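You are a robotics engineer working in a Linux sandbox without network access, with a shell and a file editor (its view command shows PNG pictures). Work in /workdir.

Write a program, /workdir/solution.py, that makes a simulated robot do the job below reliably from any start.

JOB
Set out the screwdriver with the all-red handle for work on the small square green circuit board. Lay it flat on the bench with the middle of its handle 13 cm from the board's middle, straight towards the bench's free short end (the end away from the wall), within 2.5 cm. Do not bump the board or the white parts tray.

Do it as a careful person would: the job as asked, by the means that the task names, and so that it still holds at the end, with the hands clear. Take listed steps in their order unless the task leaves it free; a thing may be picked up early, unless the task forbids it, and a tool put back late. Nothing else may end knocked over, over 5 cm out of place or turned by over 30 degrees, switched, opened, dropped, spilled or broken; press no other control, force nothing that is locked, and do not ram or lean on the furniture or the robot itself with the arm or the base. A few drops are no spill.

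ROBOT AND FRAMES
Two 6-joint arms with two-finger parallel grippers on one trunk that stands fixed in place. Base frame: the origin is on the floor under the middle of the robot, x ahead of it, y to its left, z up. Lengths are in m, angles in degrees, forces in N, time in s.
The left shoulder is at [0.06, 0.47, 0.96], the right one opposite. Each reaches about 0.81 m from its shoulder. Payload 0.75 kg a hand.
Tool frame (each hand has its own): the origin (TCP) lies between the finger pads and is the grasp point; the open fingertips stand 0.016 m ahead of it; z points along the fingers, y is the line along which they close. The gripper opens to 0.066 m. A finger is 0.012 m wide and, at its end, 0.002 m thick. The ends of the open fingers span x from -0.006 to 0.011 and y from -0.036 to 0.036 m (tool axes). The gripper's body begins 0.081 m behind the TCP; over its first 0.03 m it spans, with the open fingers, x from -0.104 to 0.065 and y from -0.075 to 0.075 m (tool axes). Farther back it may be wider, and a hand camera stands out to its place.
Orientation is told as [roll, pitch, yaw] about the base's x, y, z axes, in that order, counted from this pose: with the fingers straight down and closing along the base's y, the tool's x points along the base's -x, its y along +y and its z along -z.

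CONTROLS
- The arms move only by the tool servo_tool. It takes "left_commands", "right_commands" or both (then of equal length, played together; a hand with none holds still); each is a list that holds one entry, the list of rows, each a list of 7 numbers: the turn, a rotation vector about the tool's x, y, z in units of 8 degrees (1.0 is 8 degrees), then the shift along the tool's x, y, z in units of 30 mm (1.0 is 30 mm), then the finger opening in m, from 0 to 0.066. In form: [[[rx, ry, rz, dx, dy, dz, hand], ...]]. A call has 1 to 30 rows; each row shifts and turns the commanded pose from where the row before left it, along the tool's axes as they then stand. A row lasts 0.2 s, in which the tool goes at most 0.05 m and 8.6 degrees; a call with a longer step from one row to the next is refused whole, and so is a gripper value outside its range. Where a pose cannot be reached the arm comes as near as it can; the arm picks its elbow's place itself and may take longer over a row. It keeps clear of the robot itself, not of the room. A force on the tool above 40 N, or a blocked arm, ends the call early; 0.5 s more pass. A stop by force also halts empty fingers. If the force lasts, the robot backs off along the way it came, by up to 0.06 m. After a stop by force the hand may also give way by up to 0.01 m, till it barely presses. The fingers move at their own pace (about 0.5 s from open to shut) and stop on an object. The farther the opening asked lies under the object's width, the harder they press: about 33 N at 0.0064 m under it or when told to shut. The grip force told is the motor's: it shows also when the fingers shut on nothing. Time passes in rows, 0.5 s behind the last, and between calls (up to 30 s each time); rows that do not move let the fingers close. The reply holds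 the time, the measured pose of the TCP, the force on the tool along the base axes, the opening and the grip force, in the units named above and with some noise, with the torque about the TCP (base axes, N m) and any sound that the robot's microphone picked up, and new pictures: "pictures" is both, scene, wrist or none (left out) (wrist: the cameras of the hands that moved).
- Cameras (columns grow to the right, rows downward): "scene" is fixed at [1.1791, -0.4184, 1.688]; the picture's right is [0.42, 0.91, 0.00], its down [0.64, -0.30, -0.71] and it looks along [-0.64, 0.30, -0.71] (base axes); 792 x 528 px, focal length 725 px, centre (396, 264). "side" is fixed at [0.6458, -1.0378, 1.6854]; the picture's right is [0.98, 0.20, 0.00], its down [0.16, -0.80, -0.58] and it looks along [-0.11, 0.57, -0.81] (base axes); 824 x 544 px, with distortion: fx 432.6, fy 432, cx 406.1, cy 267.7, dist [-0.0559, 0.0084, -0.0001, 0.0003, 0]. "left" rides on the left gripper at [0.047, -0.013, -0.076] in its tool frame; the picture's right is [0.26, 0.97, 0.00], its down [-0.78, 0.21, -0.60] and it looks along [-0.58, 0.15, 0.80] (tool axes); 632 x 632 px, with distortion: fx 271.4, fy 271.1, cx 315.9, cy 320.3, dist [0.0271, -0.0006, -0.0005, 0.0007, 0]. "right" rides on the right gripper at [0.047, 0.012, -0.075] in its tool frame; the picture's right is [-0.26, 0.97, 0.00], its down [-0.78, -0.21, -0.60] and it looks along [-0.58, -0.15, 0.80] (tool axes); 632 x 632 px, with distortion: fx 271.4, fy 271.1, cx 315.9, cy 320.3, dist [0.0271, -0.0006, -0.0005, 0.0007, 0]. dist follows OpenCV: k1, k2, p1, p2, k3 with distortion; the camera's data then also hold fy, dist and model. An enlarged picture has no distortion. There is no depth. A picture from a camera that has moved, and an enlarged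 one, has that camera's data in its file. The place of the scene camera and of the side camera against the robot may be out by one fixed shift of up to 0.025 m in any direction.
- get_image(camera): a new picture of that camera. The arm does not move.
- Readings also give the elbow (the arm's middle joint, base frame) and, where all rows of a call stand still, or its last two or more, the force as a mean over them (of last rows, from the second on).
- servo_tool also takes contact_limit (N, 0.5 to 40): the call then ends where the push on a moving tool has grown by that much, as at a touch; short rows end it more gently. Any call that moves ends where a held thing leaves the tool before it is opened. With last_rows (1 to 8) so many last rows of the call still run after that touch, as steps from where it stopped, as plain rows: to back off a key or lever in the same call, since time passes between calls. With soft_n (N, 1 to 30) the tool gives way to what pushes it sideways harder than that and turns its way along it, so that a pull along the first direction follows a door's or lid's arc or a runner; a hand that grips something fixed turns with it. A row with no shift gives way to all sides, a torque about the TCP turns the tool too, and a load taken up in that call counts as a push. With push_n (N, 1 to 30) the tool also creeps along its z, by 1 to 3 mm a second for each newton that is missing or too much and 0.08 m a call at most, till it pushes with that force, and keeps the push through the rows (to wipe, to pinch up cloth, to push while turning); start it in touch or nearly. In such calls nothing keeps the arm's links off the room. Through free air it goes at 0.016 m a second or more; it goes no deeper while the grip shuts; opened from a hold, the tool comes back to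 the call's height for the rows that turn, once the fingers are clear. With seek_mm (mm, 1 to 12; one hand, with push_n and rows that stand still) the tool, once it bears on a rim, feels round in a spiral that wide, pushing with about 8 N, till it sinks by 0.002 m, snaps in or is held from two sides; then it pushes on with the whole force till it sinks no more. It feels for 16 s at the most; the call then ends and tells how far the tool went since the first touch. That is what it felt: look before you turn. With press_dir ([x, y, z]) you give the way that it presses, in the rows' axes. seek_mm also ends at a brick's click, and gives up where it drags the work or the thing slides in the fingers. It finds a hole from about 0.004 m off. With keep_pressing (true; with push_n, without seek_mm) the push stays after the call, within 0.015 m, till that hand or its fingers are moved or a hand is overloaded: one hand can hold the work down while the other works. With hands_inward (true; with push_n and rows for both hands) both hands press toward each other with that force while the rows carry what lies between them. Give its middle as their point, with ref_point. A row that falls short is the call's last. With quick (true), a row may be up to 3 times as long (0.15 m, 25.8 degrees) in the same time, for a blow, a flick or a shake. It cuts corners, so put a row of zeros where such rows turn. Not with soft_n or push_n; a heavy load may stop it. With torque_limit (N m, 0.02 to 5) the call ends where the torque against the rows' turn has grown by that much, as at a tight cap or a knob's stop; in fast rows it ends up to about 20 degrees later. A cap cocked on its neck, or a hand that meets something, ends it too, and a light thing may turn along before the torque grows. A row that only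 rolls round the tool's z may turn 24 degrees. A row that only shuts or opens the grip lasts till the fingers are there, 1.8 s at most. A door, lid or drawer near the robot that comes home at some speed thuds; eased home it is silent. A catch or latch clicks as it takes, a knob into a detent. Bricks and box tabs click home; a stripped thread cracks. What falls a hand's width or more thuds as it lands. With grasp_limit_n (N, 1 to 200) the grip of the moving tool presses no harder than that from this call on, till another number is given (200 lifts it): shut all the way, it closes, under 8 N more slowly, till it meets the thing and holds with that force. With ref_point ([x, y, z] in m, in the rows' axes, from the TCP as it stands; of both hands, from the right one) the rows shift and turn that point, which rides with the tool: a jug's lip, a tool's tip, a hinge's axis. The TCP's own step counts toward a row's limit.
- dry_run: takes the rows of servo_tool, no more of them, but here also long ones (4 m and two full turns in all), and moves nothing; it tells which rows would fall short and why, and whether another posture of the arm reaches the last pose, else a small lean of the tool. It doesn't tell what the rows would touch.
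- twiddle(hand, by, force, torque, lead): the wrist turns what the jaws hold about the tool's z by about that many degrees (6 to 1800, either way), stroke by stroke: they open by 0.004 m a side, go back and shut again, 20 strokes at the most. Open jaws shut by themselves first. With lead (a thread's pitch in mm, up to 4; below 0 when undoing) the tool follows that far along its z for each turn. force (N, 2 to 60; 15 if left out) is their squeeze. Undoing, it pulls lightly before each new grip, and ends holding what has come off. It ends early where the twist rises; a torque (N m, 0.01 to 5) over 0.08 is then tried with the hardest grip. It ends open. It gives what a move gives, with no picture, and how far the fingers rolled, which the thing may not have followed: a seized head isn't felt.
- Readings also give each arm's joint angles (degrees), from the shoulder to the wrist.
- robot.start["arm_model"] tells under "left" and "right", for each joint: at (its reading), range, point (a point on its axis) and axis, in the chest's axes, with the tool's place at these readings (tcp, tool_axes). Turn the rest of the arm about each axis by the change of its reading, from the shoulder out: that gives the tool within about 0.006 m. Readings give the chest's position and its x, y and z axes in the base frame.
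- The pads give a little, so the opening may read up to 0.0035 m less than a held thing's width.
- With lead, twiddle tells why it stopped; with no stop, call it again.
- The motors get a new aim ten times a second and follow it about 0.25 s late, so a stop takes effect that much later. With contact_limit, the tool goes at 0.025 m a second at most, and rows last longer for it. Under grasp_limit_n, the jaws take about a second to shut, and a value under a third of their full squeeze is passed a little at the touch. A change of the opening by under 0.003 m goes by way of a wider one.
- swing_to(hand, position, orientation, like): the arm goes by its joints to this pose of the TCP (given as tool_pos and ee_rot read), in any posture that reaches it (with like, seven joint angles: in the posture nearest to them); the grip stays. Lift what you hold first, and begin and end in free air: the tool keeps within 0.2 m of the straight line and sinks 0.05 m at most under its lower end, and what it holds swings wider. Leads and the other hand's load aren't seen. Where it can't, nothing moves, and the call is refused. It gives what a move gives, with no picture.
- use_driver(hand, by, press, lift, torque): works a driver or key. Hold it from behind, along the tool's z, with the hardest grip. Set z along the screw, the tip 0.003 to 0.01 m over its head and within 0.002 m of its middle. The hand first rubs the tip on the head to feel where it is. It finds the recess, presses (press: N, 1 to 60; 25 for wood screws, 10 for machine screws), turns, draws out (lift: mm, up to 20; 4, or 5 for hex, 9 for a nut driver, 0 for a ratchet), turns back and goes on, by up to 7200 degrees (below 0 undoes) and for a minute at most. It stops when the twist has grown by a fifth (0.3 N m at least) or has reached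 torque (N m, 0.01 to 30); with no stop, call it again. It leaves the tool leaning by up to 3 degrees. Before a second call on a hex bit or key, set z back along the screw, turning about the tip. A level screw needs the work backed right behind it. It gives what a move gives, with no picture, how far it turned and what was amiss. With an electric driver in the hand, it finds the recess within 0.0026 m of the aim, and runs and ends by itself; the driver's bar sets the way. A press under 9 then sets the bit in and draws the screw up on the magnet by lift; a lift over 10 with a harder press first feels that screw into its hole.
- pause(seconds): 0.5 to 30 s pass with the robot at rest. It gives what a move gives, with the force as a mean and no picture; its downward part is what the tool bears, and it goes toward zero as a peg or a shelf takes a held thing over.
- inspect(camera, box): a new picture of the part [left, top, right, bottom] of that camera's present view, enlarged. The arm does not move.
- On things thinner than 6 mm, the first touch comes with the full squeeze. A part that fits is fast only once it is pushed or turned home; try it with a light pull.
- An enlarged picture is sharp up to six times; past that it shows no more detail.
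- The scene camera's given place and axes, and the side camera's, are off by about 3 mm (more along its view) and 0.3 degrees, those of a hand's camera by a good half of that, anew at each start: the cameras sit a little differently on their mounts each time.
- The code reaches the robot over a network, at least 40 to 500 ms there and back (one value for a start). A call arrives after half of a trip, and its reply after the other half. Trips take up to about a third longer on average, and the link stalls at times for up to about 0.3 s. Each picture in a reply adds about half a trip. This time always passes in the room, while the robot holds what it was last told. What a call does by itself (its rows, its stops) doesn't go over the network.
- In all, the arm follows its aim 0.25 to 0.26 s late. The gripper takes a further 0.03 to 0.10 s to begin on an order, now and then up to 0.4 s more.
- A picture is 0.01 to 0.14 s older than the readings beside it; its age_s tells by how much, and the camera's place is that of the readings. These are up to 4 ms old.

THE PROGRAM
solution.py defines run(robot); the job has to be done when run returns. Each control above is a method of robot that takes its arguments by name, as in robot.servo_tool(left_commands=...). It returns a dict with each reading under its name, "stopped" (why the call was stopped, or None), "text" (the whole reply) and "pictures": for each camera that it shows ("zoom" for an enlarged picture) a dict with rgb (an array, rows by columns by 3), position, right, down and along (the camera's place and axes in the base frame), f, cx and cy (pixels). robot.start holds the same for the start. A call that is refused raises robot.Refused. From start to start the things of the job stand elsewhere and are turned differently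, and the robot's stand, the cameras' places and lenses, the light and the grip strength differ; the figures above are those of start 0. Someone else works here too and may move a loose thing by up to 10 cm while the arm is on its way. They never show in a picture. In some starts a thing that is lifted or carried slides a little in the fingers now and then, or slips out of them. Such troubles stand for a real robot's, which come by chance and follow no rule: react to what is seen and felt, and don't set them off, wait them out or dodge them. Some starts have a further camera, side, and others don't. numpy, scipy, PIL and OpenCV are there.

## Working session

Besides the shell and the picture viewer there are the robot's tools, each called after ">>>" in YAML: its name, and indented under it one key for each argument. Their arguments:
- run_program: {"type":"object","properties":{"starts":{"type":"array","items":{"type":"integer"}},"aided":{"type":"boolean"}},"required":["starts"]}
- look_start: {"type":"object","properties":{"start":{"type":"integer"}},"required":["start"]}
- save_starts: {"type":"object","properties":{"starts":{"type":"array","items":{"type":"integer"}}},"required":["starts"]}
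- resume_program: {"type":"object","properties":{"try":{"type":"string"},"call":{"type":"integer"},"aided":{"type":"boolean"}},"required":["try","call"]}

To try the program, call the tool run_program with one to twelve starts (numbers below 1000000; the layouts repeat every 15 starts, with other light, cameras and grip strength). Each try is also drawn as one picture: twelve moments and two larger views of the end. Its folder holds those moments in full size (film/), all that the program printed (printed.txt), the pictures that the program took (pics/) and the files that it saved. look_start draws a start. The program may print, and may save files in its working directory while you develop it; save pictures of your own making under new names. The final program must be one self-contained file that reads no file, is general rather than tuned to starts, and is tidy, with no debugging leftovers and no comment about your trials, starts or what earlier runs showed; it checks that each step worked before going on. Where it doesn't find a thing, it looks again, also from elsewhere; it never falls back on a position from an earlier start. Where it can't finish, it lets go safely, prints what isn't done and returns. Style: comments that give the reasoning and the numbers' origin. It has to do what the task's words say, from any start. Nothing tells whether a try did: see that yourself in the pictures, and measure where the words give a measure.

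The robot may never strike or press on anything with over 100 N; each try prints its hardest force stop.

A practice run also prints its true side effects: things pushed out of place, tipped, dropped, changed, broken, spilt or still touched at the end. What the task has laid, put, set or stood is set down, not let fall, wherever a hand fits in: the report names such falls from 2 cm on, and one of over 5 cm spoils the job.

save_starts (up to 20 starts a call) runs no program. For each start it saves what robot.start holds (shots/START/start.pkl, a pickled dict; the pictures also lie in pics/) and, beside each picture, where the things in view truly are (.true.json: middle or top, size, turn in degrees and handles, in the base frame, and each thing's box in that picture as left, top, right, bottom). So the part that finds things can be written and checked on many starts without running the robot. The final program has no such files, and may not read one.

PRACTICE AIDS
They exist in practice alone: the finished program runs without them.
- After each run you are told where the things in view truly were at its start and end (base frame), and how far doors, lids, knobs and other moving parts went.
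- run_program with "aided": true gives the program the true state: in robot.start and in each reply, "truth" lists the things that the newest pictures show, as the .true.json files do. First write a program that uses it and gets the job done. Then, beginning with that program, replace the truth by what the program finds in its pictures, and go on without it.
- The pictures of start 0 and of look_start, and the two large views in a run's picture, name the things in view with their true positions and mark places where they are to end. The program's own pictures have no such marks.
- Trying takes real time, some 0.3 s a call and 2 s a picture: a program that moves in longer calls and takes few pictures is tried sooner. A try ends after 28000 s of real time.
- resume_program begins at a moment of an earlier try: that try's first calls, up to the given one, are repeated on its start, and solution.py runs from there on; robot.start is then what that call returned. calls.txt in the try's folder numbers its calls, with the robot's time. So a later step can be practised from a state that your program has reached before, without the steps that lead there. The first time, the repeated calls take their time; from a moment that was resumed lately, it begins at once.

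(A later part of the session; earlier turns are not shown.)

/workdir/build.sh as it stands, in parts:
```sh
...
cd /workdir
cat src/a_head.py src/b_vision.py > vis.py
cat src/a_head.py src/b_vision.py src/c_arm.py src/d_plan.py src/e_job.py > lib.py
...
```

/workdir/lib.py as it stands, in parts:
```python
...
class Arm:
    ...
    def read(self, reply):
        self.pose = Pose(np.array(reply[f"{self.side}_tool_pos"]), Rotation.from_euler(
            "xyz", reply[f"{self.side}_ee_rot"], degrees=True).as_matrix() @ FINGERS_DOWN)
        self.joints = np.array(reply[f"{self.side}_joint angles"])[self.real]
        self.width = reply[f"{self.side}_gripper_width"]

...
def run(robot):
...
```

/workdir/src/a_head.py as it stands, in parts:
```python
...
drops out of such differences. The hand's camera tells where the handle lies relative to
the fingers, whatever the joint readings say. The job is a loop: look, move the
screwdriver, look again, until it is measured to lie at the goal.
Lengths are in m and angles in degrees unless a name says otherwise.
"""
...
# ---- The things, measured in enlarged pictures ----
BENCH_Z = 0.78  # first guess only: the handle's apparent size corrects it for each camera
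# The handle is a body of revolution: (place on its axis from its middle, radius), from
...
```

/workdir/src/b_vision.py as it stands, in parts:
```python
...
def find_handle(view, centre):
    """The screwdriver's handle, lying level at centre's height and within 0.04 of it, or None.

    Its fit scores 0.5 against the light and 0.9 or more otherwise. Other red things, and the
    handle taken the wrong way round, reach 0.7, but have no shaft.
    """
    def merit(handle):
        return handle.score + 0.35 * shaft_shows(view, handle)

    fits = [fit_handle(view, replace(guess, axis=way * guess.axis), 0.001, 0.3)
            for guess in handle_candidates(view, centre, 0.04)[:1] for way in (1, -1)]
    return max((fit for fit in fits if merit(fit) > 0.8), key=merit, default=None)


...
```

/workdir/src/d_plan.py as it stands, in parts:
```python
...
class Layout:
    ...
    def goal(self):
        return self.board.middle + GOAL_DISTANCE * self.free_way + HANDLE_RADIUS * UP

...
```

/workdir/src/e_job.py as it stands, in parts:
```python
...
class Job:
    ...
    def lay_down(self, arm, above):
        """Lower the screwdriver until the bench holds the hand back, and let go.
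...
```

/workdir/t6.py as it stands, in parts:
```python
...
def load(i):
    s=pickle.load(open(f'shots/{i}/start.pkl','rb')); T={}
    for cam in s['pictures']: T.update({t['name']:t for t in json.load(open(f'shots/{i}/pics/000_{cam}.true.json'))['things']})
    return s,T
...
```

```bash
cd /workdir; cat src/c_arm.py src/d_plan.py
```

```text
# ======================================== Moving ========================================

FINGERS_DOWN = np.diag([-1.0, 1.0, -1.0])  # the tool's axes at roll = pitch = yaw = 0
WIDE_OPEN = 0.066


class Setback(Exception):
    """A step did not work out; the hand backs away and the job goes on with a new look."""


def rotation_between(a, b):
    """The rotation vector, in a's axes and in radians, that turns orientation a into b."""
    return cv2.Rodrigues(a.T @ b)[0].ravel()


@dataclass
class Pose:
    position: np.ndarray
    axes: np.ndarray

    def shifted(self, by):
        return Pose(self.position + by, self.axes)

    def to_base(self, points):
        return self.position + points @ self.axes.T

    def to_tool(self, points):
        return (points - self.position) @ self.axes

    def line_to(self, other, step, degrees=4.0):
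        """Evenly spaced poses up to the other, this one left out."""
        rotation = rotation_between(self.axes, other.axes)
        way = other.position - self.position
        count = int(np.ceil(max(1e-6, np.linalg.norm(way) / step,
                                np.degrees(np.linalg.norm(rotation)) / degrees)))
        return [Pose(self.position + way * k / count,
                     self.axes @ cv2.Rodrigues(rotation * k / count)[0])
                for k in range(1, count + 1)]


class Arm:
    """One arm's kinematics, and moves that make up for its joints' friction."""

    def __init__(self, robot, side):
        self.robot, self.side = robot, side
        model = robot.start["arm_model"][side]
        chest = Pose(np.array(robot.start["chest position"]), np.array(robot.start["chest axes"]).T)
        self.real = np.any(model["axis"], axis=1)  # one of the seven listed joints is a dummy
        self.joint_axes = unit(np.array(model["axis"])[self.real] @ chest.axes.T)
        self.joint_points = chest.to_base(np.array(model["point"])[self.real])
        self.joints_at = np.array(model["at"])[self.real]
        self.limits = np.array(model["range"])[self.real].T
        self.tool_at = Pose(chest.to_base(np.array(model["tcp"])),
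                            chest.axes @ Rotation.from_matrix(np.array(model["tool_axes"]).T).as_matrix())
        self.shoulder = self.joint_points[1]
        self.wrist_length = np.linalg.norm(self.tool_at.position - self.joint_points[4])
        self.read(robot.start)
        self.aim = self.pose  # the commanded pose, which rows start from
        self.opening = min(self.width, WIDE_OPEN)
        self.lag_error = np.zeros((2, 6))

    def read(self, reply):
        self.pose = Pose(np.array(reply[f"{self.side}_tool_pos"]), Rotation.from_euler(
            "xyz", reply[f"{self.side}_ee_rot"], degrees=True).as_matrix() @ FINGERS_DOWN)
        self.joints = np.array(reply[f"{self.side}_joint angles"])[self.real]
        self.width = reply[f"{self.side}_gripper_width"]

    @property
    def holds(self):
        return self.opening == 0 and self.width > 0.001  # shut on nothing, it reads under 0.0005

    def chain(self, joints):
        """The tool's pose, and each joint's place and axis."""
        rotation, shift, points, axes = np.eye(3), np.zeros(3), [], []
        for axis, point, angle in zip(self.joint_axes, self.joint_points,
                                      np.radians(joints - self.joints_at)):
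            points.append(shift + rotation @ point)
            axes.append(rotation @ axis)
            rotation = rotation @ cv2.Rodrigues(axis * angle)[0]
            shift = points[-1] - rotation @ point
        tool = Pose(shift + rotation @ self.tool_at.position, rotation @ self.tool_at.axes)
        return tool, np.array(points), np.array(axes)

    def solve(self, pose, seed):
        """The joint angles near seed that give pose (Newton's method), or None."""
        joints = np.array(seed, float)
        for _ in range(40):
            tool, points, axes = self.chain(joints)
            error = np.r_[pose.position - tool.position,
                          tool.axes @ rotation_between(tool.axes, pose.axes)]
            if np.abs(error).max() < 2e-5:
                within = np.all((joints > self.limits[0] + 2) & (joints < self.limits[1] - 2))
                return joints if within else None
            jacobian = np.hstack([np.cross(axes, tool.position - points), axes]).T
            step = np.degrees(np.linalg.solve(jacobian.T @ jacobian + 1e-6 * np.eye(6),
                                              jacobian.T @ error))
            joints += step * min(1, 15 / np.abs(step).max())
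        return None

    def solve_path(self, poses, seed):
        path = []
        for pose in poses:
            seed = self.solve(pose, seed)
            if seed is None:
                return None
            path.append(seed)

    def stretch(self, pose):
        """Distance from the shoulder to the wrist; upper arm and forearm add up to 0.606."""
        wrist = pose.position - self.wrist_length * pose.axes[..., 2]
        return np.linalg.norm(wrist - self.shoulder, axis=-1)

    def lags(self, joints):
        """Reading minus command of each joint, while it falls (row 0) and rises (row 1).

        Measured in free air. The shoulder's friction grows with its load: lifting a
        stretched arm, it trails by 2 degrees, which leaves the tool 2 cm low.
        """
        out = flat_distance(self.chain(joints)[1][4], self.shoulder) - 0.5
        return self.lag_error + [[0.07, 1.85 + 6.0 * out, 0.33 - 2.6 * out, 0.15, 0.2, 0.1],
                                 [-0.25, -0.45 + 2.7 * out, -0.58 - 2.4 * out, -0.05, -0.2, -0.15]]

    def follow(self, path, free=True):
        """Take the joints through path, a row for each entry, each led by its expected lag.

        free tells that nothing will be touched, so that the lags left at the end are the
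        joints' own and can correct the model.
        """
        aimed = self.solve(self.aim, self.joints)
        lag = np.zeros(6) if aimed is None else self.joints - aimed
        turned_at, rising = self.joints.copy(), np.full(6, -1)
        aims = []
        for joints in path:
            moves = np.abs(joints - turned_at) > 0.12  # less than this is the readings' rounding
            rising[moves] = (joints > turned_at)[moves]
            turned_at[moves] = joints[moves]
            lag = np.where(rising < 0, lag, self.lags(joints)[rising, range(6)])
            aims.append(self.chain(joints - lag)[0])
        self.send(aims)
        if free:
            surprise = np.clip(self.joints - path[-1], -1, 1)
            for j in np.flatnonzero(rising[:3] >= 0):
                self.lag_error[rising[j], j] += 0.7 * surprise[j]
            self.lag_error[:, 3:] += 0.8 * surprise[3:] * (rising[3:] >= 0)  # mostly the hand's weight

    def send(self, aims, rest=2):
        """Command the given poses, one a row, and then rest for some rows."""
        poses = [self.aim]
        for aim in aims + (aims[-1:] or poses) * rest:
            poses += poses[-1].line_to(aim, 0.048, 8.0)  # a row's limits
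        rows = [[*map(float, np.degrees(rotation_between(a.axes, b.axes)) / 8),
                 *map(float, a.to_tool(b.position) / 0.03), float(self.opening)]
                for a, b in zip(poses, poses[1:])]
        for first in range(0, len(rows), 30):
            reply = self.robot.servo_tool(**{f"{self.side}_commands": [rows[first:first + 30]]},
                                          pictures="none")
            self.read(reply)
            self.aim = poses[first:first + 31][-1]
            if reply["stopped"]:
                self.aim = self.pose  # a stop makes the measured pose the commanded one
                raise Setback(reply["stopped"])

    def move(self, *poses, step, free=True):
        """Go along straight lines through the poses, by step in each row of 0.2 s."""
        path = self.solve_path(polyline([self.pose, *poses], step), self.joints)
        if path is None:
            raise Setback("the way is out of the arm's reach")
        self.follow(path, free)

    def settle(self, pose, step):
        """Go to pose in free air, and once or twice more if the friction was misjudged."""
        for _ in range(3):
            self.move(pose, step=step)
            if np.linalg.norm(self.pose.position - pose.position) < 0.004:
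                return
            step = 0.005

    def retreat(self, pose):
        """Go straight to pose or, at the edge of the arm's reach, as nearly so as it can."""
        poses = self.pose.line_to(pose, 0.012)
        path = self.solve_path(poses, self.joints)
        if path is None:
            self.send(poses)
        else:
            self.follow(path, free=False)

    def swing(self, joints):
        """Go to the joint angles evenly, for long ways high above the bench."""
        count = int(np.abs(joints - self.joints).max() / 5) + 1
        self.follow(np.linspace(self.joints, joints, count + 1)[1:])

    def set_fingers(self, opening):
        self.opening = opening
        self.send([], rest=4)


def polyline(poses, step, degrees=4.0):
    return [p for a, b in zip(poses, poses[1:]) for p in a.line_to(b, step, degrees)]


# ======================================= Planning =======================================

GRIP_OPENING = 0.044  # leaves 10 mm beside the handle for each finger
CARRY_HEIGHT = 0.025  # low, so that a slip does no harm; the readings' height errs by up to 0.01
APPROACH = (0.125, 0.07, 0.03, 0.009)  # distances from the grip at which the hand looks


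@dataclass
class Layout:
    """Where the things lie, all in one frame."""
    handle: Handle
    board: Box
    tray: Box
    edge: np.ndarray      # a point on the bench's long edge at the robot
    inward: np.ndarray    # from that edge across the bench
    free_way: np.ndarray  # along it, to the free short end

    @property
    def goal(self):
        return self.board.middle + GOAL_DISTANCE * self.free_way + HANDLE_RADIUS * UP

    @property
    def miss(self):
        return flat_distance(self.handle.middle, self.goal)

    @cached_property
    def places(self):
        """Where the handle may be laid down: its middles, its yaws, and what each costs.

        An arm that cannot reach the goal may lay it near there, for the other to take over.
        """
        entries = [(0, 0, yaw) for yaw in range(0, 360, 10)]
        entries += [entry for entry in product(np.linspace(-0.2, 0.2, 9), (-0.05, 0, 0.05), (-30, 0, 30))
                    if 0.01 < np.hypot(*entry[:2]) < self.miss - 0.04]
        along, across, yaws = np.array(entries, float).T
        middles = self.goal + np.outer(along, self.free_way) + np.outer(across, self.inward)
        overhang = (self.edge - middles) @ self.inward - SHAFT_TIP * np.cos(np.radians(yaws))
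        short = np.hypot(along, across)
        costs = 30 * np.maximum(overhang + 0.01, 0) + (10 + 20 * short) * (short > 0)
        return middles, yaws + yaw_of(self.inward), costs

    def shifted(self, by):
        def moved(thing):
            return replace(thing, middle=thing.middle + by)
        return replace(self, handle=moved(self.handle), board=moved(self.board),
                       tray=moved(self.tray), edge=self.edge + by)


def finger_ends(opening):
    return np.array(list(product((-0.006, 0.011), (-opening / 2 - 0.003, opening / 2 + 0.003), (0.016,))))


def hand_points():
    """Points on the fingers, which widen towards their roots, and on the body (tool axes)."""
    roots = np.array(list(product((-0.025, 0.025), (-0.052, 0.052), (-0.065,))))
    body = np.array(list(product(np.linspace(-0.104, 0.065, 6), np.linspace(-0.075, 0.075, 6),
                                 (-0.081, -0.111))))
    return np.vstack([*np.linspace(finger_ends(GRIP_OPENING), roots, 8), body])


HAND_POINTS = hand_points()


@dataclass(frozen=True)
class Grip:
    """How the hand takes the screwdriver. Leaning it gains the reach that a far one needs."""
    way: int      # 1: the hand leans in from the shaft's side, -1: from the butt's
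    pitch: float  # that lean; the hand's body clears the bench by 25 mm at 48 degrees, 19 at 52
    roll: float   # a lean across the handle
    along: float  # the place on the axis; the weight's middle is near -0.01
    skew: float   # a turn about the vertical; the jaws then swing the thin shaft into line

    @property
    def on_shaft(self):
        return self.along < HANDLE_PROFILE[0, 0]

    def held(self, handle):
        """The handle as it lies once the jaws have shut."""
        axis = turn(UP, self.skew) @ handle.axis
        return replace(handle, middle=handle.at(self.along) - self.along * axis, axis=axis)

    def pose(self, handle):
        """The hand's pose, with the ends of the open fingers 2 mm above the bench."""
        frame = turn(UP, yaw_of(self.way * handle.axis) + self.skew) @ turn((1, 0, 0), self.roll)
        axes = frame @ turn((0, 1, 0), -self.pitch) @ FINGERS_DOWN
        rise = 0.002 - HANDLE_RADIUS - (finger_ends(GRIP_OPENING) @ axes[2]).min()
        return Pose(handle.at(self.along) + frame[:, 2] * rise / frame[2, 2], axes)

    def cost(self):
        """An upright, square grip near the weight's middle is the surest."""
        place = 4 - 50 * (self.along + 0.07) if self.on_shaft else ((self.along + 0.004) / 0.012) ** 2
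        lean = (self.pitch / 45) ** 4 + max(self.pitch - 48, 0) + abs(self.roll) / 12
        return place + lean + (self.skew / 15) ** 2


# The shaft is for a handle that lies out of reach, or too close to something else.
GRIPS = [Grip(*how) for how in (
    *product((1, -1), (10, 20, 30, 35, 40, 44, 48), (0, -8, 8), (-0.004, -0.012, -0.02), (0,)),
    *product((1,), (20, 35, 44, 48, 52), (0, -8, 8), (-0.07, -0.085), range(-30, 31, 10)))]


def backed_off(pose, distance):
    """Back along the fingers and a little steeper: so the handle stays in the camera's view."""
    return pose.shifted(distance * unit(UP - 3 * pose.axes[:, 2]))


def approach(pose):
    return [*(backed_off(pose, distance) for distance in APPROACH), pose]


def carried(handle, start, end):
    """Where a held handle gets to when the hand goes from start to end."""
    return replace(handle, middle=end.to_base(start.to_tool(handle.middle)),
                   axis=end.axes @ start.axes.T @ handle.axis)


def strain(arm, pose):
    """A cost for stretching: near 0.59 the joints' friction reads as a 40 N push and stops the arm."""
    stretch = arm.stretch(pose)
    return np.where(stretch < 0.6, (np.maximum(stretch - 0.53, 0) / 0.04) ** 4, np.inf)


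def crowding(layout, poses, handles=()):
    """A cost for coming near the board or the tray; infinite if either would be touched.

    It rises steeply under 15 mm, since places relative to each other err by up to 5 mm.
    The screwdriver is not carried over them either, since it may slip.
    """
    hand = np.vstack([pose.to_base(HAND_POINTS) for pose in poses])
    tool = [handle.at(np.linspace(SHAFT_TIP, 0.04, 15)) for handle in handles]
    cost = 0.0
    for box in (layout.board, layout.tray):
        # The screwdriver may lie close to one of them to begin with, so it is granted 5 mm.
        gap = min((box.gap(points).min() for points in tool), default=np.inf) - HANDLE_RADIUS + 0.005
        for room in (box.distance(hand).min(), gap):
            cost += (max(0.04 - room, 0) / 0.025) ** 2 + (max(0.015 - room, 0) / 0.004) ** 2
            cost += np.inf if room < 0.003 else 0
    return cost


def joint_path(arm, poses, seed):
    """The joints along straight lines through the poses, or None if the arm cannot follow.

    Within 12 degrees of straight, the wrist would have to whip round.
    """
    path = arm.solve_path(polyline(poses, 0.04, 10), seed)
    return None if path is None or np.abs(path[:, 4]).min() < 12 else path


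def placements(arm, pose, handle, layout):
    """(cost, pose) for each way to lay down the handle that the hand holds, cheapest first."""
    middles, yaws, costs = layout.places
    turns = (yaws - yaw_of(handle.axis) + 180) % 360 - 180
    spins = turn(UP, turns[:, None])
    ends = Pose(middles + spins @ (pose.position - handle.middle), spins @ pose.axes)
    costs = costs + strain(arm, ends) + np.abs(turns) / 100
    costs[(ends.position - layout.edge) @ layout.inward < 0.025] = np.inf  # no bench to feel there
    for k in np.argsort(costs):
        yield costs[k], Pose(ends.position[k], ends.axes[k])


def plan_carry(arm, pose, joints, handle, layout):
    """The cheapest (cost, way) from pose to just above a place to lay the handle down."""
    best = (np.inf, None)
    for cost, end in placements(arm, pose, handle, layout):
        if cost >= best[0]:
            break
        cost += crowding(layout, [end], [carried(handle, pose, end)])
        above = end.shifted(CARRY_HEIGHT * UP)
        halfway = Pose((pose.position + above.position) / 2, pose.axes)
        # Straight; or first drawn out along the shaft; or round one side of something.
        for detour, vias in [(0.0, []), (0.3, [pose.shifted(-0.06 * heading(yaw_of(handle.axis)))]),
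                             *((0.6, [halfway.shifted(0.1 * heading(a))]) for a in range(0, 360, 60))]:
            if cost + detour >= best[0]:
                break
            poses = polyline([pose, *vias, above], 0.02, 10)
            total = cost + detour + crowding(layout, poses, [carried(handle, pose, p) for p in poses])
            if total < best[0] and joint_path(arm, [pose, *vias, above, end], joints) is not None:
                best = (total, [*vias, above])
    return best


def plan_grip(arms, layout, tried):
    """The arm and the grip with which the screwdriver is best taken and brought to the goal.

    A grip that has been tried in vain costs more each time, so that another gets its turn.
    """
    options = []
    for arm, grip in product(arms, GRIPS):
        pose, held = grip.pose(layout.handle), grip.held(layout.handle)
        cost = grip.cost() + strain(arm, pose) + tried.count((arm, grip))
        if cost < np.inf:
            cost += crowding(layout, approach(pose), [layout.handle, held])
            options.append((cost + next(placements(arm, pose, held, layout))[0], cost, arm, grip))
    plans = []
    for bound, cost, arm, grip in sorted(options, key=lambda option: option[0])[:80]:
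        if bound == np.inf or len(plans) == 3:  # the later ones are hardly ever better
            break
        pose = grip.pose(layout.handle)
        lifted = pose.shifted(CARRY_HEIGHT * UP)
        path = joint_path(arm, [arm.pose, backed_off(pose, APPROACH[0]), pose, lifted], arm.joints)
        if path is not None:
            held = carried(grip.held(layout.handle), pose, lifted)
            cost += plan_carry(arm, lifted, path[-1], held, layout)[0]
            plans += [(cost, arm, grip)] if cost < np.inf else []
    if not plans:
        raise Setback("neither arm can take the screwdriver there without touching something")
    return min(plans, key=lambda plan: plan[0])[1:]
```

```bash
cd /workdir; cat src/e_job.py src/z_debug.py
```

```text
# ======================================== The job ========================================

WORK_AREA = np.array([0.55, 0.0, BENCH_Z])  # all that the arms reach lies within 0.6 of it
FOLDED = np.array([0.0, -30, 100, 0, 110, 0])  # joint angles that draw the hand in and up
# The measurement errs by up to 0.007, so a measured 0.012 is safely within the tolerance.
GOOD_ENOUGH = 0.012
ROUNDS = 15
HANDLE_WIDTHS = (0.016, 0.03)  # what the opening may read with the handle between the fingers
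SHAFT_WIDTHS = (0.001, 0.008)


class Look:
    """One camera at one moment: a whole picture to search in, enlarged ones to measure in."""

    def __init__(self, robot, camera):
        self.robot, self.camera = robot, camera
        self.view = View(robot.get_image(camera=camera)["pictures"][camera])

    def enlarged(self, point):
        """The picture around point, 0.16 m high; more than six times shows no more."""
        size = self.view.size * np.clip(0.16 / self.view.pixel_size(point) / self.view.size[1], 1 / 6, 1)
        corner = np.clip(self.view.project(point) - size / 2, 0, self.view.size - size)
        box = [int(round(v)) for v in (*corner, *(corner + size))]
        return View(self.robot.inspect(camera=self.camera, box=box)["pictures"]["zoom"])

    def board(self, centre=WORK_AREA, half=0.6):
        for guess in board_candidates(self.view, centre, half, 0.002):
            board = find_board(self.enlarged(guess.middle), guess.middle, 0.06)
            if board:
                return board
        return None

    def handle(self, height):
        """The handle, lying anywhere within reach on a bench of that height."""
        # A silhouette holds only while the slant of the view does: for a third of the distance.
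        tile = 0.3 if self.view.position[2] - height > 0.6 else 0.15
        guesses = []
        for x, y in product(np.arange(tile / 2 - 0.3, 0.3, tile), np.arange(tile / 2 - 0.6, 0.6, tile)):
            centre = np.array([WORK_AREA[0] + x, y, height + HANDLE_RADIUS])
            if self.view.inside(self.view.project(centre), -tile / self.view.pixel_size(centre)):
                guesses += handle_candidates(self.view, centre, tile / 2 + 0.004)
        for guess in sorted(guesses, key=lambda guess: -guess.score)[:7]:
            handle = find_handle(self.enlarged(guess.middle), guess.middle)
            if handle:
                return handle
        return None

    def trays(self, centre, half):
        return tray_candidates(self.view, centre, half, 0.002)


class Job:
    def __init__(self, robot):
        self.robot = robot
        self.arms = [Arm(robot, side) for side in ("left", "right")]
        self.cameras = [name for name in ("scene", "side") if name in robot.start["pictures"]]
        # Every whole picture so far; the bench stands still, so any of them may show its ends.
        self.views = {name: [View(picture)] for name, picture in robot.start["pictures"].items()}
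        self.bench = None
        self.doubts = 0  # setbacks since a hand last found the handle; each changes the viewpoint
        self.tried = []  # the arms and grips that did not get hold of it
        # From each camera's frame to that of the arms' readings, once a hand has seen the handle.
        self.shifts = {name: np.zeros(3) for name in self.views}
        self.rest = {arm.side: self.resting_places(arm) for arm in self.arms}

    def look(self, camera):
        look = Look(self.robot, camera)
        self.views[camera].append(look.view)
        return look

    # ---- Looking ----

    def resting_places(self, arm):
        """Folded postures, the one that hides least of the work area from the cameras first.

        The arm turns outward by 30 degrees at most, since the wall may be near.
        """
        spots = WORK_AREA + np.array(list(product((-0.17, 0, 0.12), np.linspace(-0.3, 0.2, 6), (0,))))

        def hidden(joints):
            tool, points, _ = arm.chain(joints)
            links = np.linspace(points[1:5], [*points[2:5], tool.position], 6).reshape(-1, 3)
            share = abs(joints[0]) / 1000
            for weight, camera in zip((2, 1), self.cameras):
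                eye = self.views[camera][0].position
                off = np.linalg.norm(np.cross(links[:, None] - eye, unit(spots - eye)), axis=-1)
                share += weight * ramp(off.min(0), 0.13, 0.06).mean()
            return share

        return sorted((FOLDED + np.eye(6)[0] * by for by in (0, 40, 80, -30)), key=hidden)

    def look_past_arms(self, camera):
        """A look with the arms in their next best resting places."""
        for places in self.rest.values():
            places.append(places.pop(0))
        self.clear_hands()
        return self.look(camera)

    def look_from_hand(self, arm, aside, yaw):
        """Leaning by 20 degrees, a hand's camera has the work area in the half above its fingers."""
        self.clear_hands()
        sign = np.sign(arm.shoulder[1])
        arm.move(Pose(np.array([0.38, sign * aside, BENCH_Z + 0.25]),
                      turn(UP, sign * yaw) @ turn((0, 1, 0), -20) @ FINGERS_DOWN), step=0.04)
        return self.look(arm.side)

    def looks(self):
        """Looks from the fixed cameras, again with the arms elsewhere, and from the hands."""
        ways = [partial(look, camera) for look in (self.look, self.look_past_arms)
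                for camera in self.cameras]
        ways += [partial(self.look_from_hand, arm, *place)
                 for place in ((0.1, 0), (0.14, -25), (0.05, -15)) for arm in self.arms]
        for k in range(len(ways)):
            yield ways[(k + max(self.doubts, 0)) % len(ways)]()
            self.clear_hands()

    def find_bench(self, point):
        """The near edge, the way inward and the way to the free end, or None while in doubt."""
        edges = (find_near_edge(view, point) for name in self.cameras for view in self.views[name][::-1])
        edge, inward = next(filter(None, edges), (None, None))
        if edge is None:
            return None
        along = np.cross(UP, inward)
        left, right = (sum(open_end_length(view, edge, inward, way) for views in self.views.values()
                           for view in views) for way in (along, -along))
        if abs(left - right) < max(0.1, min(left, right)):
            return None
        return edge, inward, np.sign(left - right) * along

    def survey(self):
        """The layout and the camera that showed it; one camera must show all of it."""
        missing = "the board"
        for look in self.looks():
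            board = look.board()
            if board is None:
                continue
            self.bench = self.bench or self.find_bench(board.middle)
            handle = look.handle(board.middle[2])
            if handle is None or self.bench is None:
                missing = "the bench's free end" if handle else "the screwdriver"
                continue
            between = np.r_[(handle.middle + board.middle)[:2] / 2, board.middle[2]]
            # Parts of other pale things score up to 0.85.
            tray = next((box for box in look.trays(between, 0.4) if box.score > 0.85), None)
            layout = Layout(handle, board, tray, *self.bench)
            if tray or layout.miss < GOOD_ENOUGH:
                self.clear_hands()
                return layout, look.camera
            missing = "the tray"
        raise Setback(f"no camera shows {missing}")

    def refreshed(self, layout, camera):
        """The layout itself, or a new one if a new look shows the board or the tray moved."""
        for name in sorted(self.cameras, key=lambda name: name != camera):
            look = Look(self.robot, name)
            least = 0.008 if name == camera else 0.055  # two cameras' frames differ by up to 0.05
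            trays = look.trays(layout.tray.middle, 0.18)
            stays = any(flat_distance(box.middle, layout.tray.middle) < least for box in trays[:2])
            if trays and trays[0].score > 0.92 and not stays:
                layout = replace(layout, tray=trays[0])
            board = look.board(layout.board.middle, 0.18)
            if board:
                # The height is known already; that is surer than the board's apparent size.
                board.middle = look.view.on_plane(look.view.project(board.middle), layout.board.middle[2])
                moved = flat_distance(board.middle, layout.board.middle) > least
                return replace(layout, board=board) if moved else layout
        return layout

    def hand_view(self, arm):
        return Look(self.robot, arm.side).view

    # ---- Handling ----

    def close_in(self, arm, grip, layout, camera):
        """Bring the open fingers to the screwdriver by the hand's camera; return the handle."""
        expected = layout.shifted(self.shifts[camera]).handle
        expected.middle[2] = BENCH_Z + HANDLE_RADIUS
        arm.settle(approach(grip.pose(expected))[0], step=0.04)
        layout = self.refreshed(layout, camera)
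        if crowding(layout, approach(grip.pose(layout.handle))) == np.inf:
            raise Setback("something has been put in the hand's way")
        self.tried.append((arm, grip))
        handle = spot_handle(self.hand_view(arm), expected)
        # The fixed camera's shift and the readings' error add up to 0.045 and 8 degrees at most.
        if (handle is None or flat_distance(handle.middle, layout.handle.middle) > 0.045
                or handle.axis @ expected.axis < np.cos(np.radians(14))):
            self.shifts[camera] = np.zeros(3)
            raise Setback("the screwdriver is not where it was seen")
        self.doubts = -1  # whatever goes wrong from here on is no fault of the viewpoint
        self.shifts[camera] = handle.middle - layout.handle.middle
        if strain(arm, grip.pose(handle)) > strain(arm, grip.pose(expected)) + 3:
            raise Setback("the screwdriver lies farther off than it seemed")
        arm.opening = GRIP_OPENING
        for distance in APPROACH[1:]:
            arm.settle(backed_off(grip.pose(handle), distance), step=max(distance / 4, 0.006))
            before, handle = handle, track_handle(self.hand_view(arm), handle, 0.006, 4)
            # At the closest, shade may hide half of the outline; so poor a fit must bring no news.
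            shaded = distance == APPROACH[-1] and flat_distance(handle.middle, before.middle) < 0.003
            if handle.score < (0.4 if shaded else 0.6):
                raise Setback("the screwdriver is no longer in front of the fingers")
        self.shifts[camera] = handle.middle - layout.handle.middle
        arm.move(grip.pose(handle), step=0.004, free=False)
        return handle

    def pick_up(self, arm, grip, handle):
        """Shut the fingers and lift; return where the handle is then."""
        arm.set_fingers(0.0)
        least, most = SHAFT_WIDTHS if grip.on_shaft else HANDLE_WIDTHS
        if not least < arm.width < most:
            raise Setback("the fingers did not close on the screwdriver")
        self.tried.clear()
        gripped = arm.pose
        arm.settle(gripped.shifted(CARRY_HEIGHT * UP), step=0.008)
        return self.in_hand(arm, carried(grip.held(handle), gripped, arm.pose))

    def in_hand(self, arm, expected):
        """Where the held handle is now; it may have slid in the fingers."""
        if not arm.holds:
            raise Setback("the screwdriver has slipped out of the fingers")
        seen = track_handle(self.hand_view(arm), expected, 0.005, 6)
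        return seen if seen.score > 0.6 else expected

    def carry(self, arm, handle, layout, camera):
        """Take the handle to above the goal, which moves if the board is moved meanwhile."""
        layout = self.refreshed(layout, camera)
        for _ in range(4):
            start = arm.pose
            way = plan_carry(arm, start, arm.joints, handle, layout.shifted(self.shifts[camera]))[1]
            if way is None:
                raise Setback("there is no free way to the goal with this grip")
            arm.move(*way, step=0.012)
            expected = carried(handle, start, arm.pose)
            handle, before = self.in_hand(arm, expected), layout
            layout = self.refreshed(layout, camera)
            if layout is before:
                # Make up for a slide in the fingers, but not for how far the arm trails.
                return way[-1].shifted((expected.middle - handle.middle) * [1, 1, 0])
        raise Setback("the things on the bench keep being moved")

    def lay_down(self, arm, above):
        """Lower the screwdriver until the bench holds the hand back, and let go.

        The force readings are mostly friction, but the soft arm shows a touch plainly: it
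        stays above its target. Staying 5 mm more than in free air, it presses with about 5 N.
        """
        free_lag, pressed = 0.006, 0.0
        for depth in np.arange(0.008, CARRY_HEIGHT + 0.04, 0.004):
            target = above.shifted(-depth * UP)
            if pressed > 0.005 or arm.solve(target, arm.joints) is None:
                break
            arm.move(target, step=0.004, free=False)
            lag = arm.pose.position[2] - target.position[2]
            free_lag = min(free_lag, lag)
            pressed = lag - free_lag
        arm.send([arm.aim.shifted((pressed - 0.002) * UP)])  # or the hand would drop on opening
        arm.set_fingers(GRIP_OPENING)

    def clear_hands(self):
        """Lay down what a hand still holds, and fold both arms away."""
        for arm in self.arms:
            if arm.holds:
                self.lay_down(arm, arm.pose.shifted(0.008 * UP))
            if arm.pose.position[2] < BENCH_Z + 0.09:
                arm.retreat(backed_off(arm.pose, 0.09))
            if np.abs(arm.joints - self.rest[arm.side][0]).max() > 5:
                arm.swing(self.rest[arm.side][0])
            if arm.opening < WIDE_OPEN - 0.003:
                arm.set_fingers(WIDE_OPEN)

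    def let_go(self):
        """The last resort if even laying down was stopped; nothing is ever held high."""
        for arm in self.arms:
            with suppress(Setback):
                if arm.holds:
                    arm.set_fingers(GRIP_OPENING)
        with suppress(Setback):
            self.clear_hands()

    def move_screwdriver(self, layout, camera):
        arm, grip = plan_grip(self.arms, layout.shifted(self.shifts[camera]), self.tried)
        handle = self.pick_up(arm, grip, self.close_in(arm, grip, layout, camera))
        self.lay_down(arm, self.carry(arm, handle, layout, camera))


def run(robot):
    job = Job(robot)
    for rounds_left in range(ROUNDS, -1, -1):
        try:
            job.clear_hands()
            layout, camera = job.survey()
            state = f"the handle's middle lies {layout.miss * 1000:.0f} mm from the goal"
            if layout.miss < (GOOD_ENOUGH if rounds_left else GOAL_TOLERANCE):
                print(f"Done: {state}.")
                return
            if rounds_left:
                job.move_screwdriver(layout, camera)
        except (Setback, robot.Refused) as setback:
            job.doubts += 1
            state = str(setback)
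            print(f"Setback: {state}.")
    job.let_go()
    print(f"Not done: the screwdriver is not set out; {state}.")


# ---- practice only ----
import time as _time
_run = run
NO_SIDE = False
MODES = []
def run(robot):
    np.set_printoptions(suppress=True, precision=1, linewidth=200)
    S = dict(t=0, truth={}, F=0)
    st = dict(robot.start)
    if 'arm_model' not in st or 'scene' not in (st.get('pictures') or {}):
        import pickle
        st.setdefault('arm_model', pickle.load(open('/workdir/shots/0/start.pkl', 'rb'))['arm_model'])
        st['pictures'] = {}
        for c in ('scene', 'side', 'left', 'right'):
            try: st['pictures'][c] = robot.get_image(camera=c)['pictures'][c]
            except robot.Refused: pass
    if NO_SIDE: st['pictures'] = {k: v for k, v in st['pictures'].items() if k != 'side'}
    class R:
        start = st
        Refused = robot.Refused
        def __getattr__(self, name):
            def call(**k):
                if name == 'servo_tool':
                    S['n'] = S.get('n', 0) + 1
                    if S['n'] in S.get('stops', ()): k['contact_limit'] = 0.5
                r = getattr(robot, name)(**k)
                S['t'] = r.get('t', S['t'])
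                for side in ('left', 'right'):
                    if name == 'servo_tool' and side + '_commands' in k:
                        S['F'] = max(S['F'], np.linalg.norm(r[side + '_contact_force']))
                if name == 'servo_tool' and 'sound' in r.get('text','').lower(): print('   SOUND', r['text'][-200:].replace('\n',' '))
                if r.get('stopped'): print('   STOP', name, r['stopped'])
                for t in r.get('truth') or []:
                    o = S['truth'].get(t['name'])
                    if 'centre' in t and o and t['name'] in ('power board', 'white parts tray') and np.linalg.norm(np.subtract(o['centre'], t['centre'])) > .003:
                        print('   t=%.0f MOVED' % S['t'], t['name'], o['centre'], t['centre'])
                    S['truth'][t['name']] = t
                return r
            return call
    def tr():
        t = S['truth'].get('red screwdriver')
        return '' if not t else ' true %s %s %s' % ((np.array(t['centre']) - .0295 * heading(t['yaw'])) * 1000, t['yaw'], t['tilt'])
    def wrap(owner, name, say):
        f = getattr(owner, name) if not isinstance(owner, dict) else owner[name]
        def g(*a, **k):
            t0 = _time.process_time(); r = f(*a, **k); m = say(a, k, r)
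            if m: print('%4.0f %s %s (%.1fs)' % (S['t'], name, m, _time.process_time() - t0))
            return r
        if isinstance(owner, dict): owner[name] = g
        else: setattr(owner, name, g)
    H = lambda h: 'None' if h is None else '%.2f %s yaw %.1f tilt %.1f' % (h.score, h.middle * 1000, yaw_of(h.axis), np.degrees(h.axis[2]))
    B = lambda b: 'None' if b is None else '%.2f %s' % (b.score, b.middle * 1000)
    G = globals()
    wrap(Look, 'board', lambda a, k, r: a[0].camera + ' ' + B(r))
    wrap(Look, 'handle', lambda a, k, r: a[0].camera + ' ' + H(r) + tr())
    wrap(Job, 'survey', lambda a, k, r: 'miss %.1f way %.1f tray %s' % (r[0].miss * 1000, yaw_of(r[0].free_way), B(r[0].tray)))
    wrap(G, 'plan_grip', lambda a, k, r: '%s %s st %.3f' % (r[0].side, r[1], r[0].stretch(r[1].pose(a[1].handle))))
    wrap(Arm, 'move', lambda a, k, r: 'err %s F %.0f w %.4f' % ((a[0].pose.position - a[-1].position) * 1000, S.update(G=S['F'], F=0) or S['G'], a[0].width))
    depth = [0]
    fh, ft = G['spot_handle'], G['track_handle']
    def find(v, *a):
        depth[0] += 1; r = fh(v, *a); depth[0] -= 1
        print('     hand find', H(r), tr())
        return r
    def fit(*a, **k):
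        r = ft(*a, **k)
        if not depth[0]: print('     hand fit', H(r), tr())
        return r
    G['spot_handle'], G['track_handle'] = find, fit
    rng = np.random.default_rng(int(abs(st['left_tool_pos'][0] * 1e4) + abs(st['right_tool_pos'][1] * 1e6)))
    mode = MODES[rng.integers(len(MODES))] if MODES else None
    print('mode', mode)
    count = [0]
    ms = Job.move_screwdriver
    def once(self, layout, camera):
        grips, goal, places = list(GRIPS), Layout.goal, Layout.places
        if count[0] == 0:
            if mode == 'skew':
                GRIPS[:] = [g for g in GRIPS if abs(g.skew) >= rng2]
            if mode == 'offset':
                off = 0.035 * heading(rng.uniform(0, 360))
                Layout.goal = property(lambda L: goal.fget(L) + off)
            if mode == 'relay':
                def pl(L):
                    m, y, c = places.func(L); c[flat_distance(m, L.goal) < .09] = np.inf
                    return m, y, c
                Layout.places = property(pl)
        try:
            ms(self, layout, camera); count[0] += 1
        finally:
            GRIPS[:] = grips; Layout.goal = goal; Layout.places = places
    rng2 = rng.choice([20, 30])
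    Job.move_screwdriver = once
    if mode == 'stop': S['stops'] = set(rng.integers(3, 22, 2)) | set(rng.integers(25, 40, 1))
    if mode == 'hand':
        ji = Job.__init__
        def init(self, r): ji(self, r); self.doubts = 2 * len(self.cameras)
        Job.__init__ = init
    import io, contextlib
    log = io.StringIO()
    try:
        with contextlib.redirect_stdout(log): _run(R())
    finally:
        open('log.txt', 'w').write(log.getvalue())
        for line in log.getvalue().splitlines():
            if line.startswith(('Setback', 'Done', 'Not')) or 'MOVED' in line: print(line[:110])
```

```bash
cd /workdir; cat > lint.py <<'E'
import ast,sys,re,collections
src=open(sys.argv[1]).read(); t=ast.parse(src)
uses=collections.Counter()
for n in ast.walk(t):
    if isinstance(n,ast.Name) and isinstance(n.ctx,ast.Load): uses[n.id]+=1
    if isinstance(n,ast.Attribute) and isinstance(n.ctx,ast.Load): uses[n.attr]+=1
for n in ast.walk(t):
    names=[]
    if isinstance(n,(ast.FunctionDef,ast.ClassDef)): names=[n.name]
    if isinstance(n,(ast.Import,ast.ImportFrom)): names=[a.asname or a.name for a in n.names]
    if isinstance(n,ast.Name) and isinstance(n.ctx,ast.Store): names=[n.id]
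    if isinstance(n,ast.Attribute) and isinstance(n.ctx,ast.Store): names=[n.attr]
    for x in names:
        if not uses[x] and not x.startswith('__') and x not in('_','run'): print('unused',x,n.lineno)
    if isinstance(n,ast.FunctionDef):
        loc={m.id for m in ast.walk(n) if isinstance(m,ast.Name) and isinstance(m.ctx,ast.Load)}
        for a in n.args.args:
            if a.arg not in loc: print('unused arg',n.name,a.arg)
        for m in ast.walk(n):
            if isinstance(m,ast.Name) and isinstance(m.ctx,ast.Store) and m.id not in loc and m.id!='_': print('unused local',n.name,m.id)
for i,l in enumerate(src.split('\n'),1):
    if len(l)>108: print('long',i,len(l))
    if l!=l.rstrip(): print('trail',i)
    if re.search(r'\b(trial|try |tries|earlier|run[s ]|truth|debug|start \d)',l): print('word',i,l.strip()[:100])
print(len(src.split('\n')),'lines')
E
python lint.py lib.py; python - <<'E'
import json,glob,collections
z=collections.defaultdict(list)
for f in glob.glob('/workdir/shots/*/pics/*scene.true.json'):
    d=json.load(open(f))
    d=d if isinstance(d,list) else d.get('things',d)
    for t in d:
        if 'centre' in t: z[t['name']].append(t['centre']+list(t.get('size',[0,0,0])))
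import numpy as np
np.set_printoptions(precision=3,suppress=True,linewidth=200)
for k,v in z.items():
    v=np.array(v); print(k,len(v),v.min(0)[:3],v.max(0)[:3],v.mean(0)[3:])
E
```

```text
unused arg lay_down self
word 499 0.6 m or more of it show, while the arms' outlines run straight for 0.4 m at most.
1253 lines
red screwdriver 60 [ 0.536 -0.146  0.792] [0.646 0.157 0.792] [0.139 0.027 0.023]
power board 60 [ 0.375 -0.323  0.784] [ 0.5   -0.052  0.784] [0.05  0.05  0.009]
white parts tray 60 [ 0.669 -0.082  0.797] [0.786 0.297 0.797] [0.056 0.09  0.034]
orange left-turning propeller 49 [ 0.626 -0.25   0.783] [0.676 0.05  0.783] [0.101 0.111 0.007]
orange right-turning propeller 45 [ 0.611 -0.392  0.783] [ 0.661 -0.092  0.783] [0.101 0.111 0.007]
capacitor 29 [ 0.621 -0.501  0.79 ] [ 0.671 -0.201  0.79 ] [0.01 0.01 0.02]
green left-turning propeller 17 [ 0.715 -0.342  0.783] [ 0.765 -0.142  0.783] [0.101 0.111 0.007]
spare battery connector 18 [ 0.663 -0.503  0.784] [ 0.713 -0.203  0.784] [0.008 0.016 0.016]
steel tweezers 2 [0.822 0.179 0.782] [0.822 0.329 0.782] [0.11  0.011 0.004]
purple battery plug 12 [ 0.689 -0.501  0.784] [ 0.739 -0.201  0.784] [0.008 0.016 0.024]
purple standoff 9 [ 0.705 -0.504  0.783] [ 0.705 -0.204  0.783] [0.025 0.006 0.005]
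battery lead 10 [ 0.676 -0.561  0.79 ] [ 0.684 -0.261  0.79 ] [0. 0. 0.]
beeper switch 2 [ 0.818 -0.214  0.854] [ 0.818 -0.114  0.854] [0. 0. 0.]
arm switch 2 [ 0.824 -0.33   0.854] [ 0.824 -0.28   0.854] [0. 0. 0.]
transmitter model wheel 2 [ 0.828 -0.272  0.847] [ 0.828 -0.222  0.847] [0. 0. 0.]
purple flight battery 1 [ 0.67  -0.595  0.795] [ 0.67  -0.595  0.795] [0.074 0.034 0.031]
```

View /workdir/start0/pics/000_scene.png

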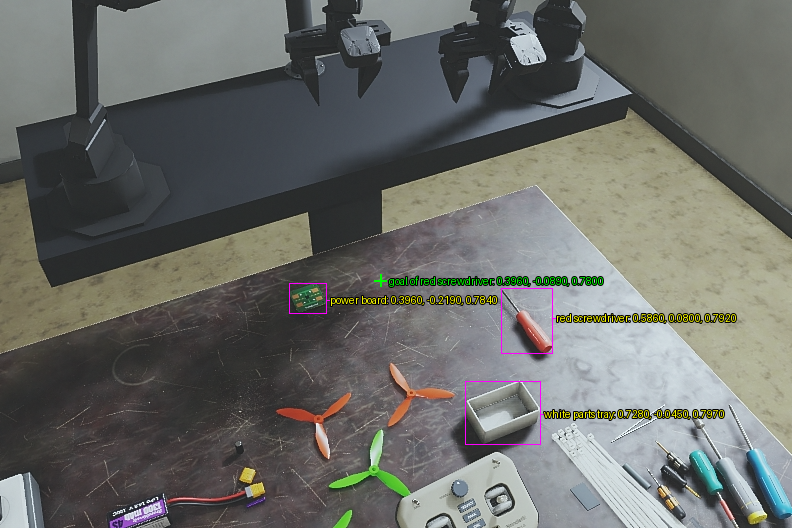

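```bash
cd /workdir; rm -rf src_v3; cp -r src src_v3; python - <<'E'
import re
def sub(f, a, b):
    s=open(f).read(); assert s.count(a)==1,(f,a,s.count(a)); open(f,'w').write(s.replace(a,b))
sub('src/a_head.py','''the fingers, whatever the joint readings say. The job is a loop: look, move the
screwdriver, look again, until it is measured to lie at the goal.
''','''the fingers, whatever the joint readings say. The job is a loop: look, choose an arm and a
grip that keep clear of the board and the tray, carry the screwdriver low, lower it until
it lies, fold the arms away and look again, until it is measured to lie at the goal. A step
that fails its check ends the round, and the next one starts from what is seen then.
''')
sub('src/a_head.py',"BENCH_Z = 0.78  # first guess only: the handle's apparent size corrects it for each camera",
 "BENCH_Z = 0.78  # for each camera, the apparent size of the board or the handle corrects it")
sub('src/b_vision.py','''    Its fit scores 0.5 against the light and 0.9 or more otherwise. Other red things, and the
    handle taken the wrong way round, reach 0.7, but have no shaft.
''','''    Against the light only half of its outline shows, while another red thing, or the handle
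    taken the wrong way round, can match 0.7 of it. So below 0.8 the shaft has to decide.
''')
sub('src/c_arm.py','''        Measured in free air. The shoulder's friction grows with its load: lifting a
        stretched arm, it trails by 2 degrees, which leaves the tool 2 cm low.
''','''        The figures are the arm's calibration in free air. The shoulder's friction grows with
        its load: lifting a stretched arm, it trails by 2 degrees, which leaves the tool 2 cm low.
''')
sub('src/d_plan.py',"  # the later ones are hardly ever better","  # the rest start from a higher cost")
sub('src/e_job.py',"# The measurement errs by up to 0.007, so a measured 0.012 is safely within the tolerance.",
 "# A fixed camera's tilt and pixels make the measured miss err by up to 0.007, so a measured\n# 0.012 is safely within the tolerance.")
sub('src/e_job.py',"            # Parts of other pale things score up to 0.85.\n",
 "            # A whole rim scores nearly 1; other pale things lack part of a side at least.\n")
sub('src/e_job.py',"    def lay_down(self, arm, above):","    @staticmethod\n    def lay_down(arm, above):")
sub('src/e_job.py',"ROUNDS = 15\n","ROUNDS = 15  # one does the job; the others are for slips and for things being moved\n")
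s=open('src/e_job.py').read().rstrip('\n')+'\n'; open('src/e_job.py','w').write(s)
s=open('src/z_debug.py').read(); open('src/z_debug.py','w').write('\n\n'+s.lstrip('\n'))
E
./build.sh final; python lint.py solution.py; tail -25 solution.py; grep -n "^# ====" -B3 solution.py | head -40
```

```text
word 501 0.6 m or more of it show, while the arms' outlines run straight for 0.4 m at most.
1257 lines

    def move_screwdriver(self, layout, camera):
        arm, grip = plan_grip(self.arms, layout.shifted(self.shifts[camera]), self.tried)
        handle = self.pick_up(arm, grip, self.close_in(arm, grip, layout, camera))
        self.lay_down(arm, self.carry(arm, handle, layout, camera))


def run(robot):
    job = Job(robot)
    for rounds_left in range(ROUNDS, -1, -1):
        try:
            job.clear_hands()
            layout, camera = job.survey()
            state = f"the handle's middle lies {layout.miss * 1000:.0f} mm from the goal"
            if layout.miss < (GOOD_ENOUGH if rounds_left else GOAL_TOLERANCE):
                print(f"Done: {state}.")
                return
            if rounds_left:
                job.move_screwdriver(layout, camera)
        except (Setback, robot.Refused) as setback:
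            job.doubts += 1
            state = str(setback)
            print(f"Setback: {state}.")
    job.let_go()
    print(f"Not done: the screwdriver is not set out; {state}.")
59-    return np.linalg.norm((a - b)[..., :2], axis=-1)
60-
61-
62:# ======================================== Seeing ========================================
--
539-    return length
540-
541-
542:# ======================================== Moving ========================================
--
740-    return [p for a, b in zip(poses, poses[1:]) for p in a.line_to(b, step, degrees)]
741-
742-
743:# ======================================= Planning =======================================
--
950-    return min(plans, key=lambda plan: plan[0])[1:]
951-
952-
953:# ======================================== The job ========================================
```

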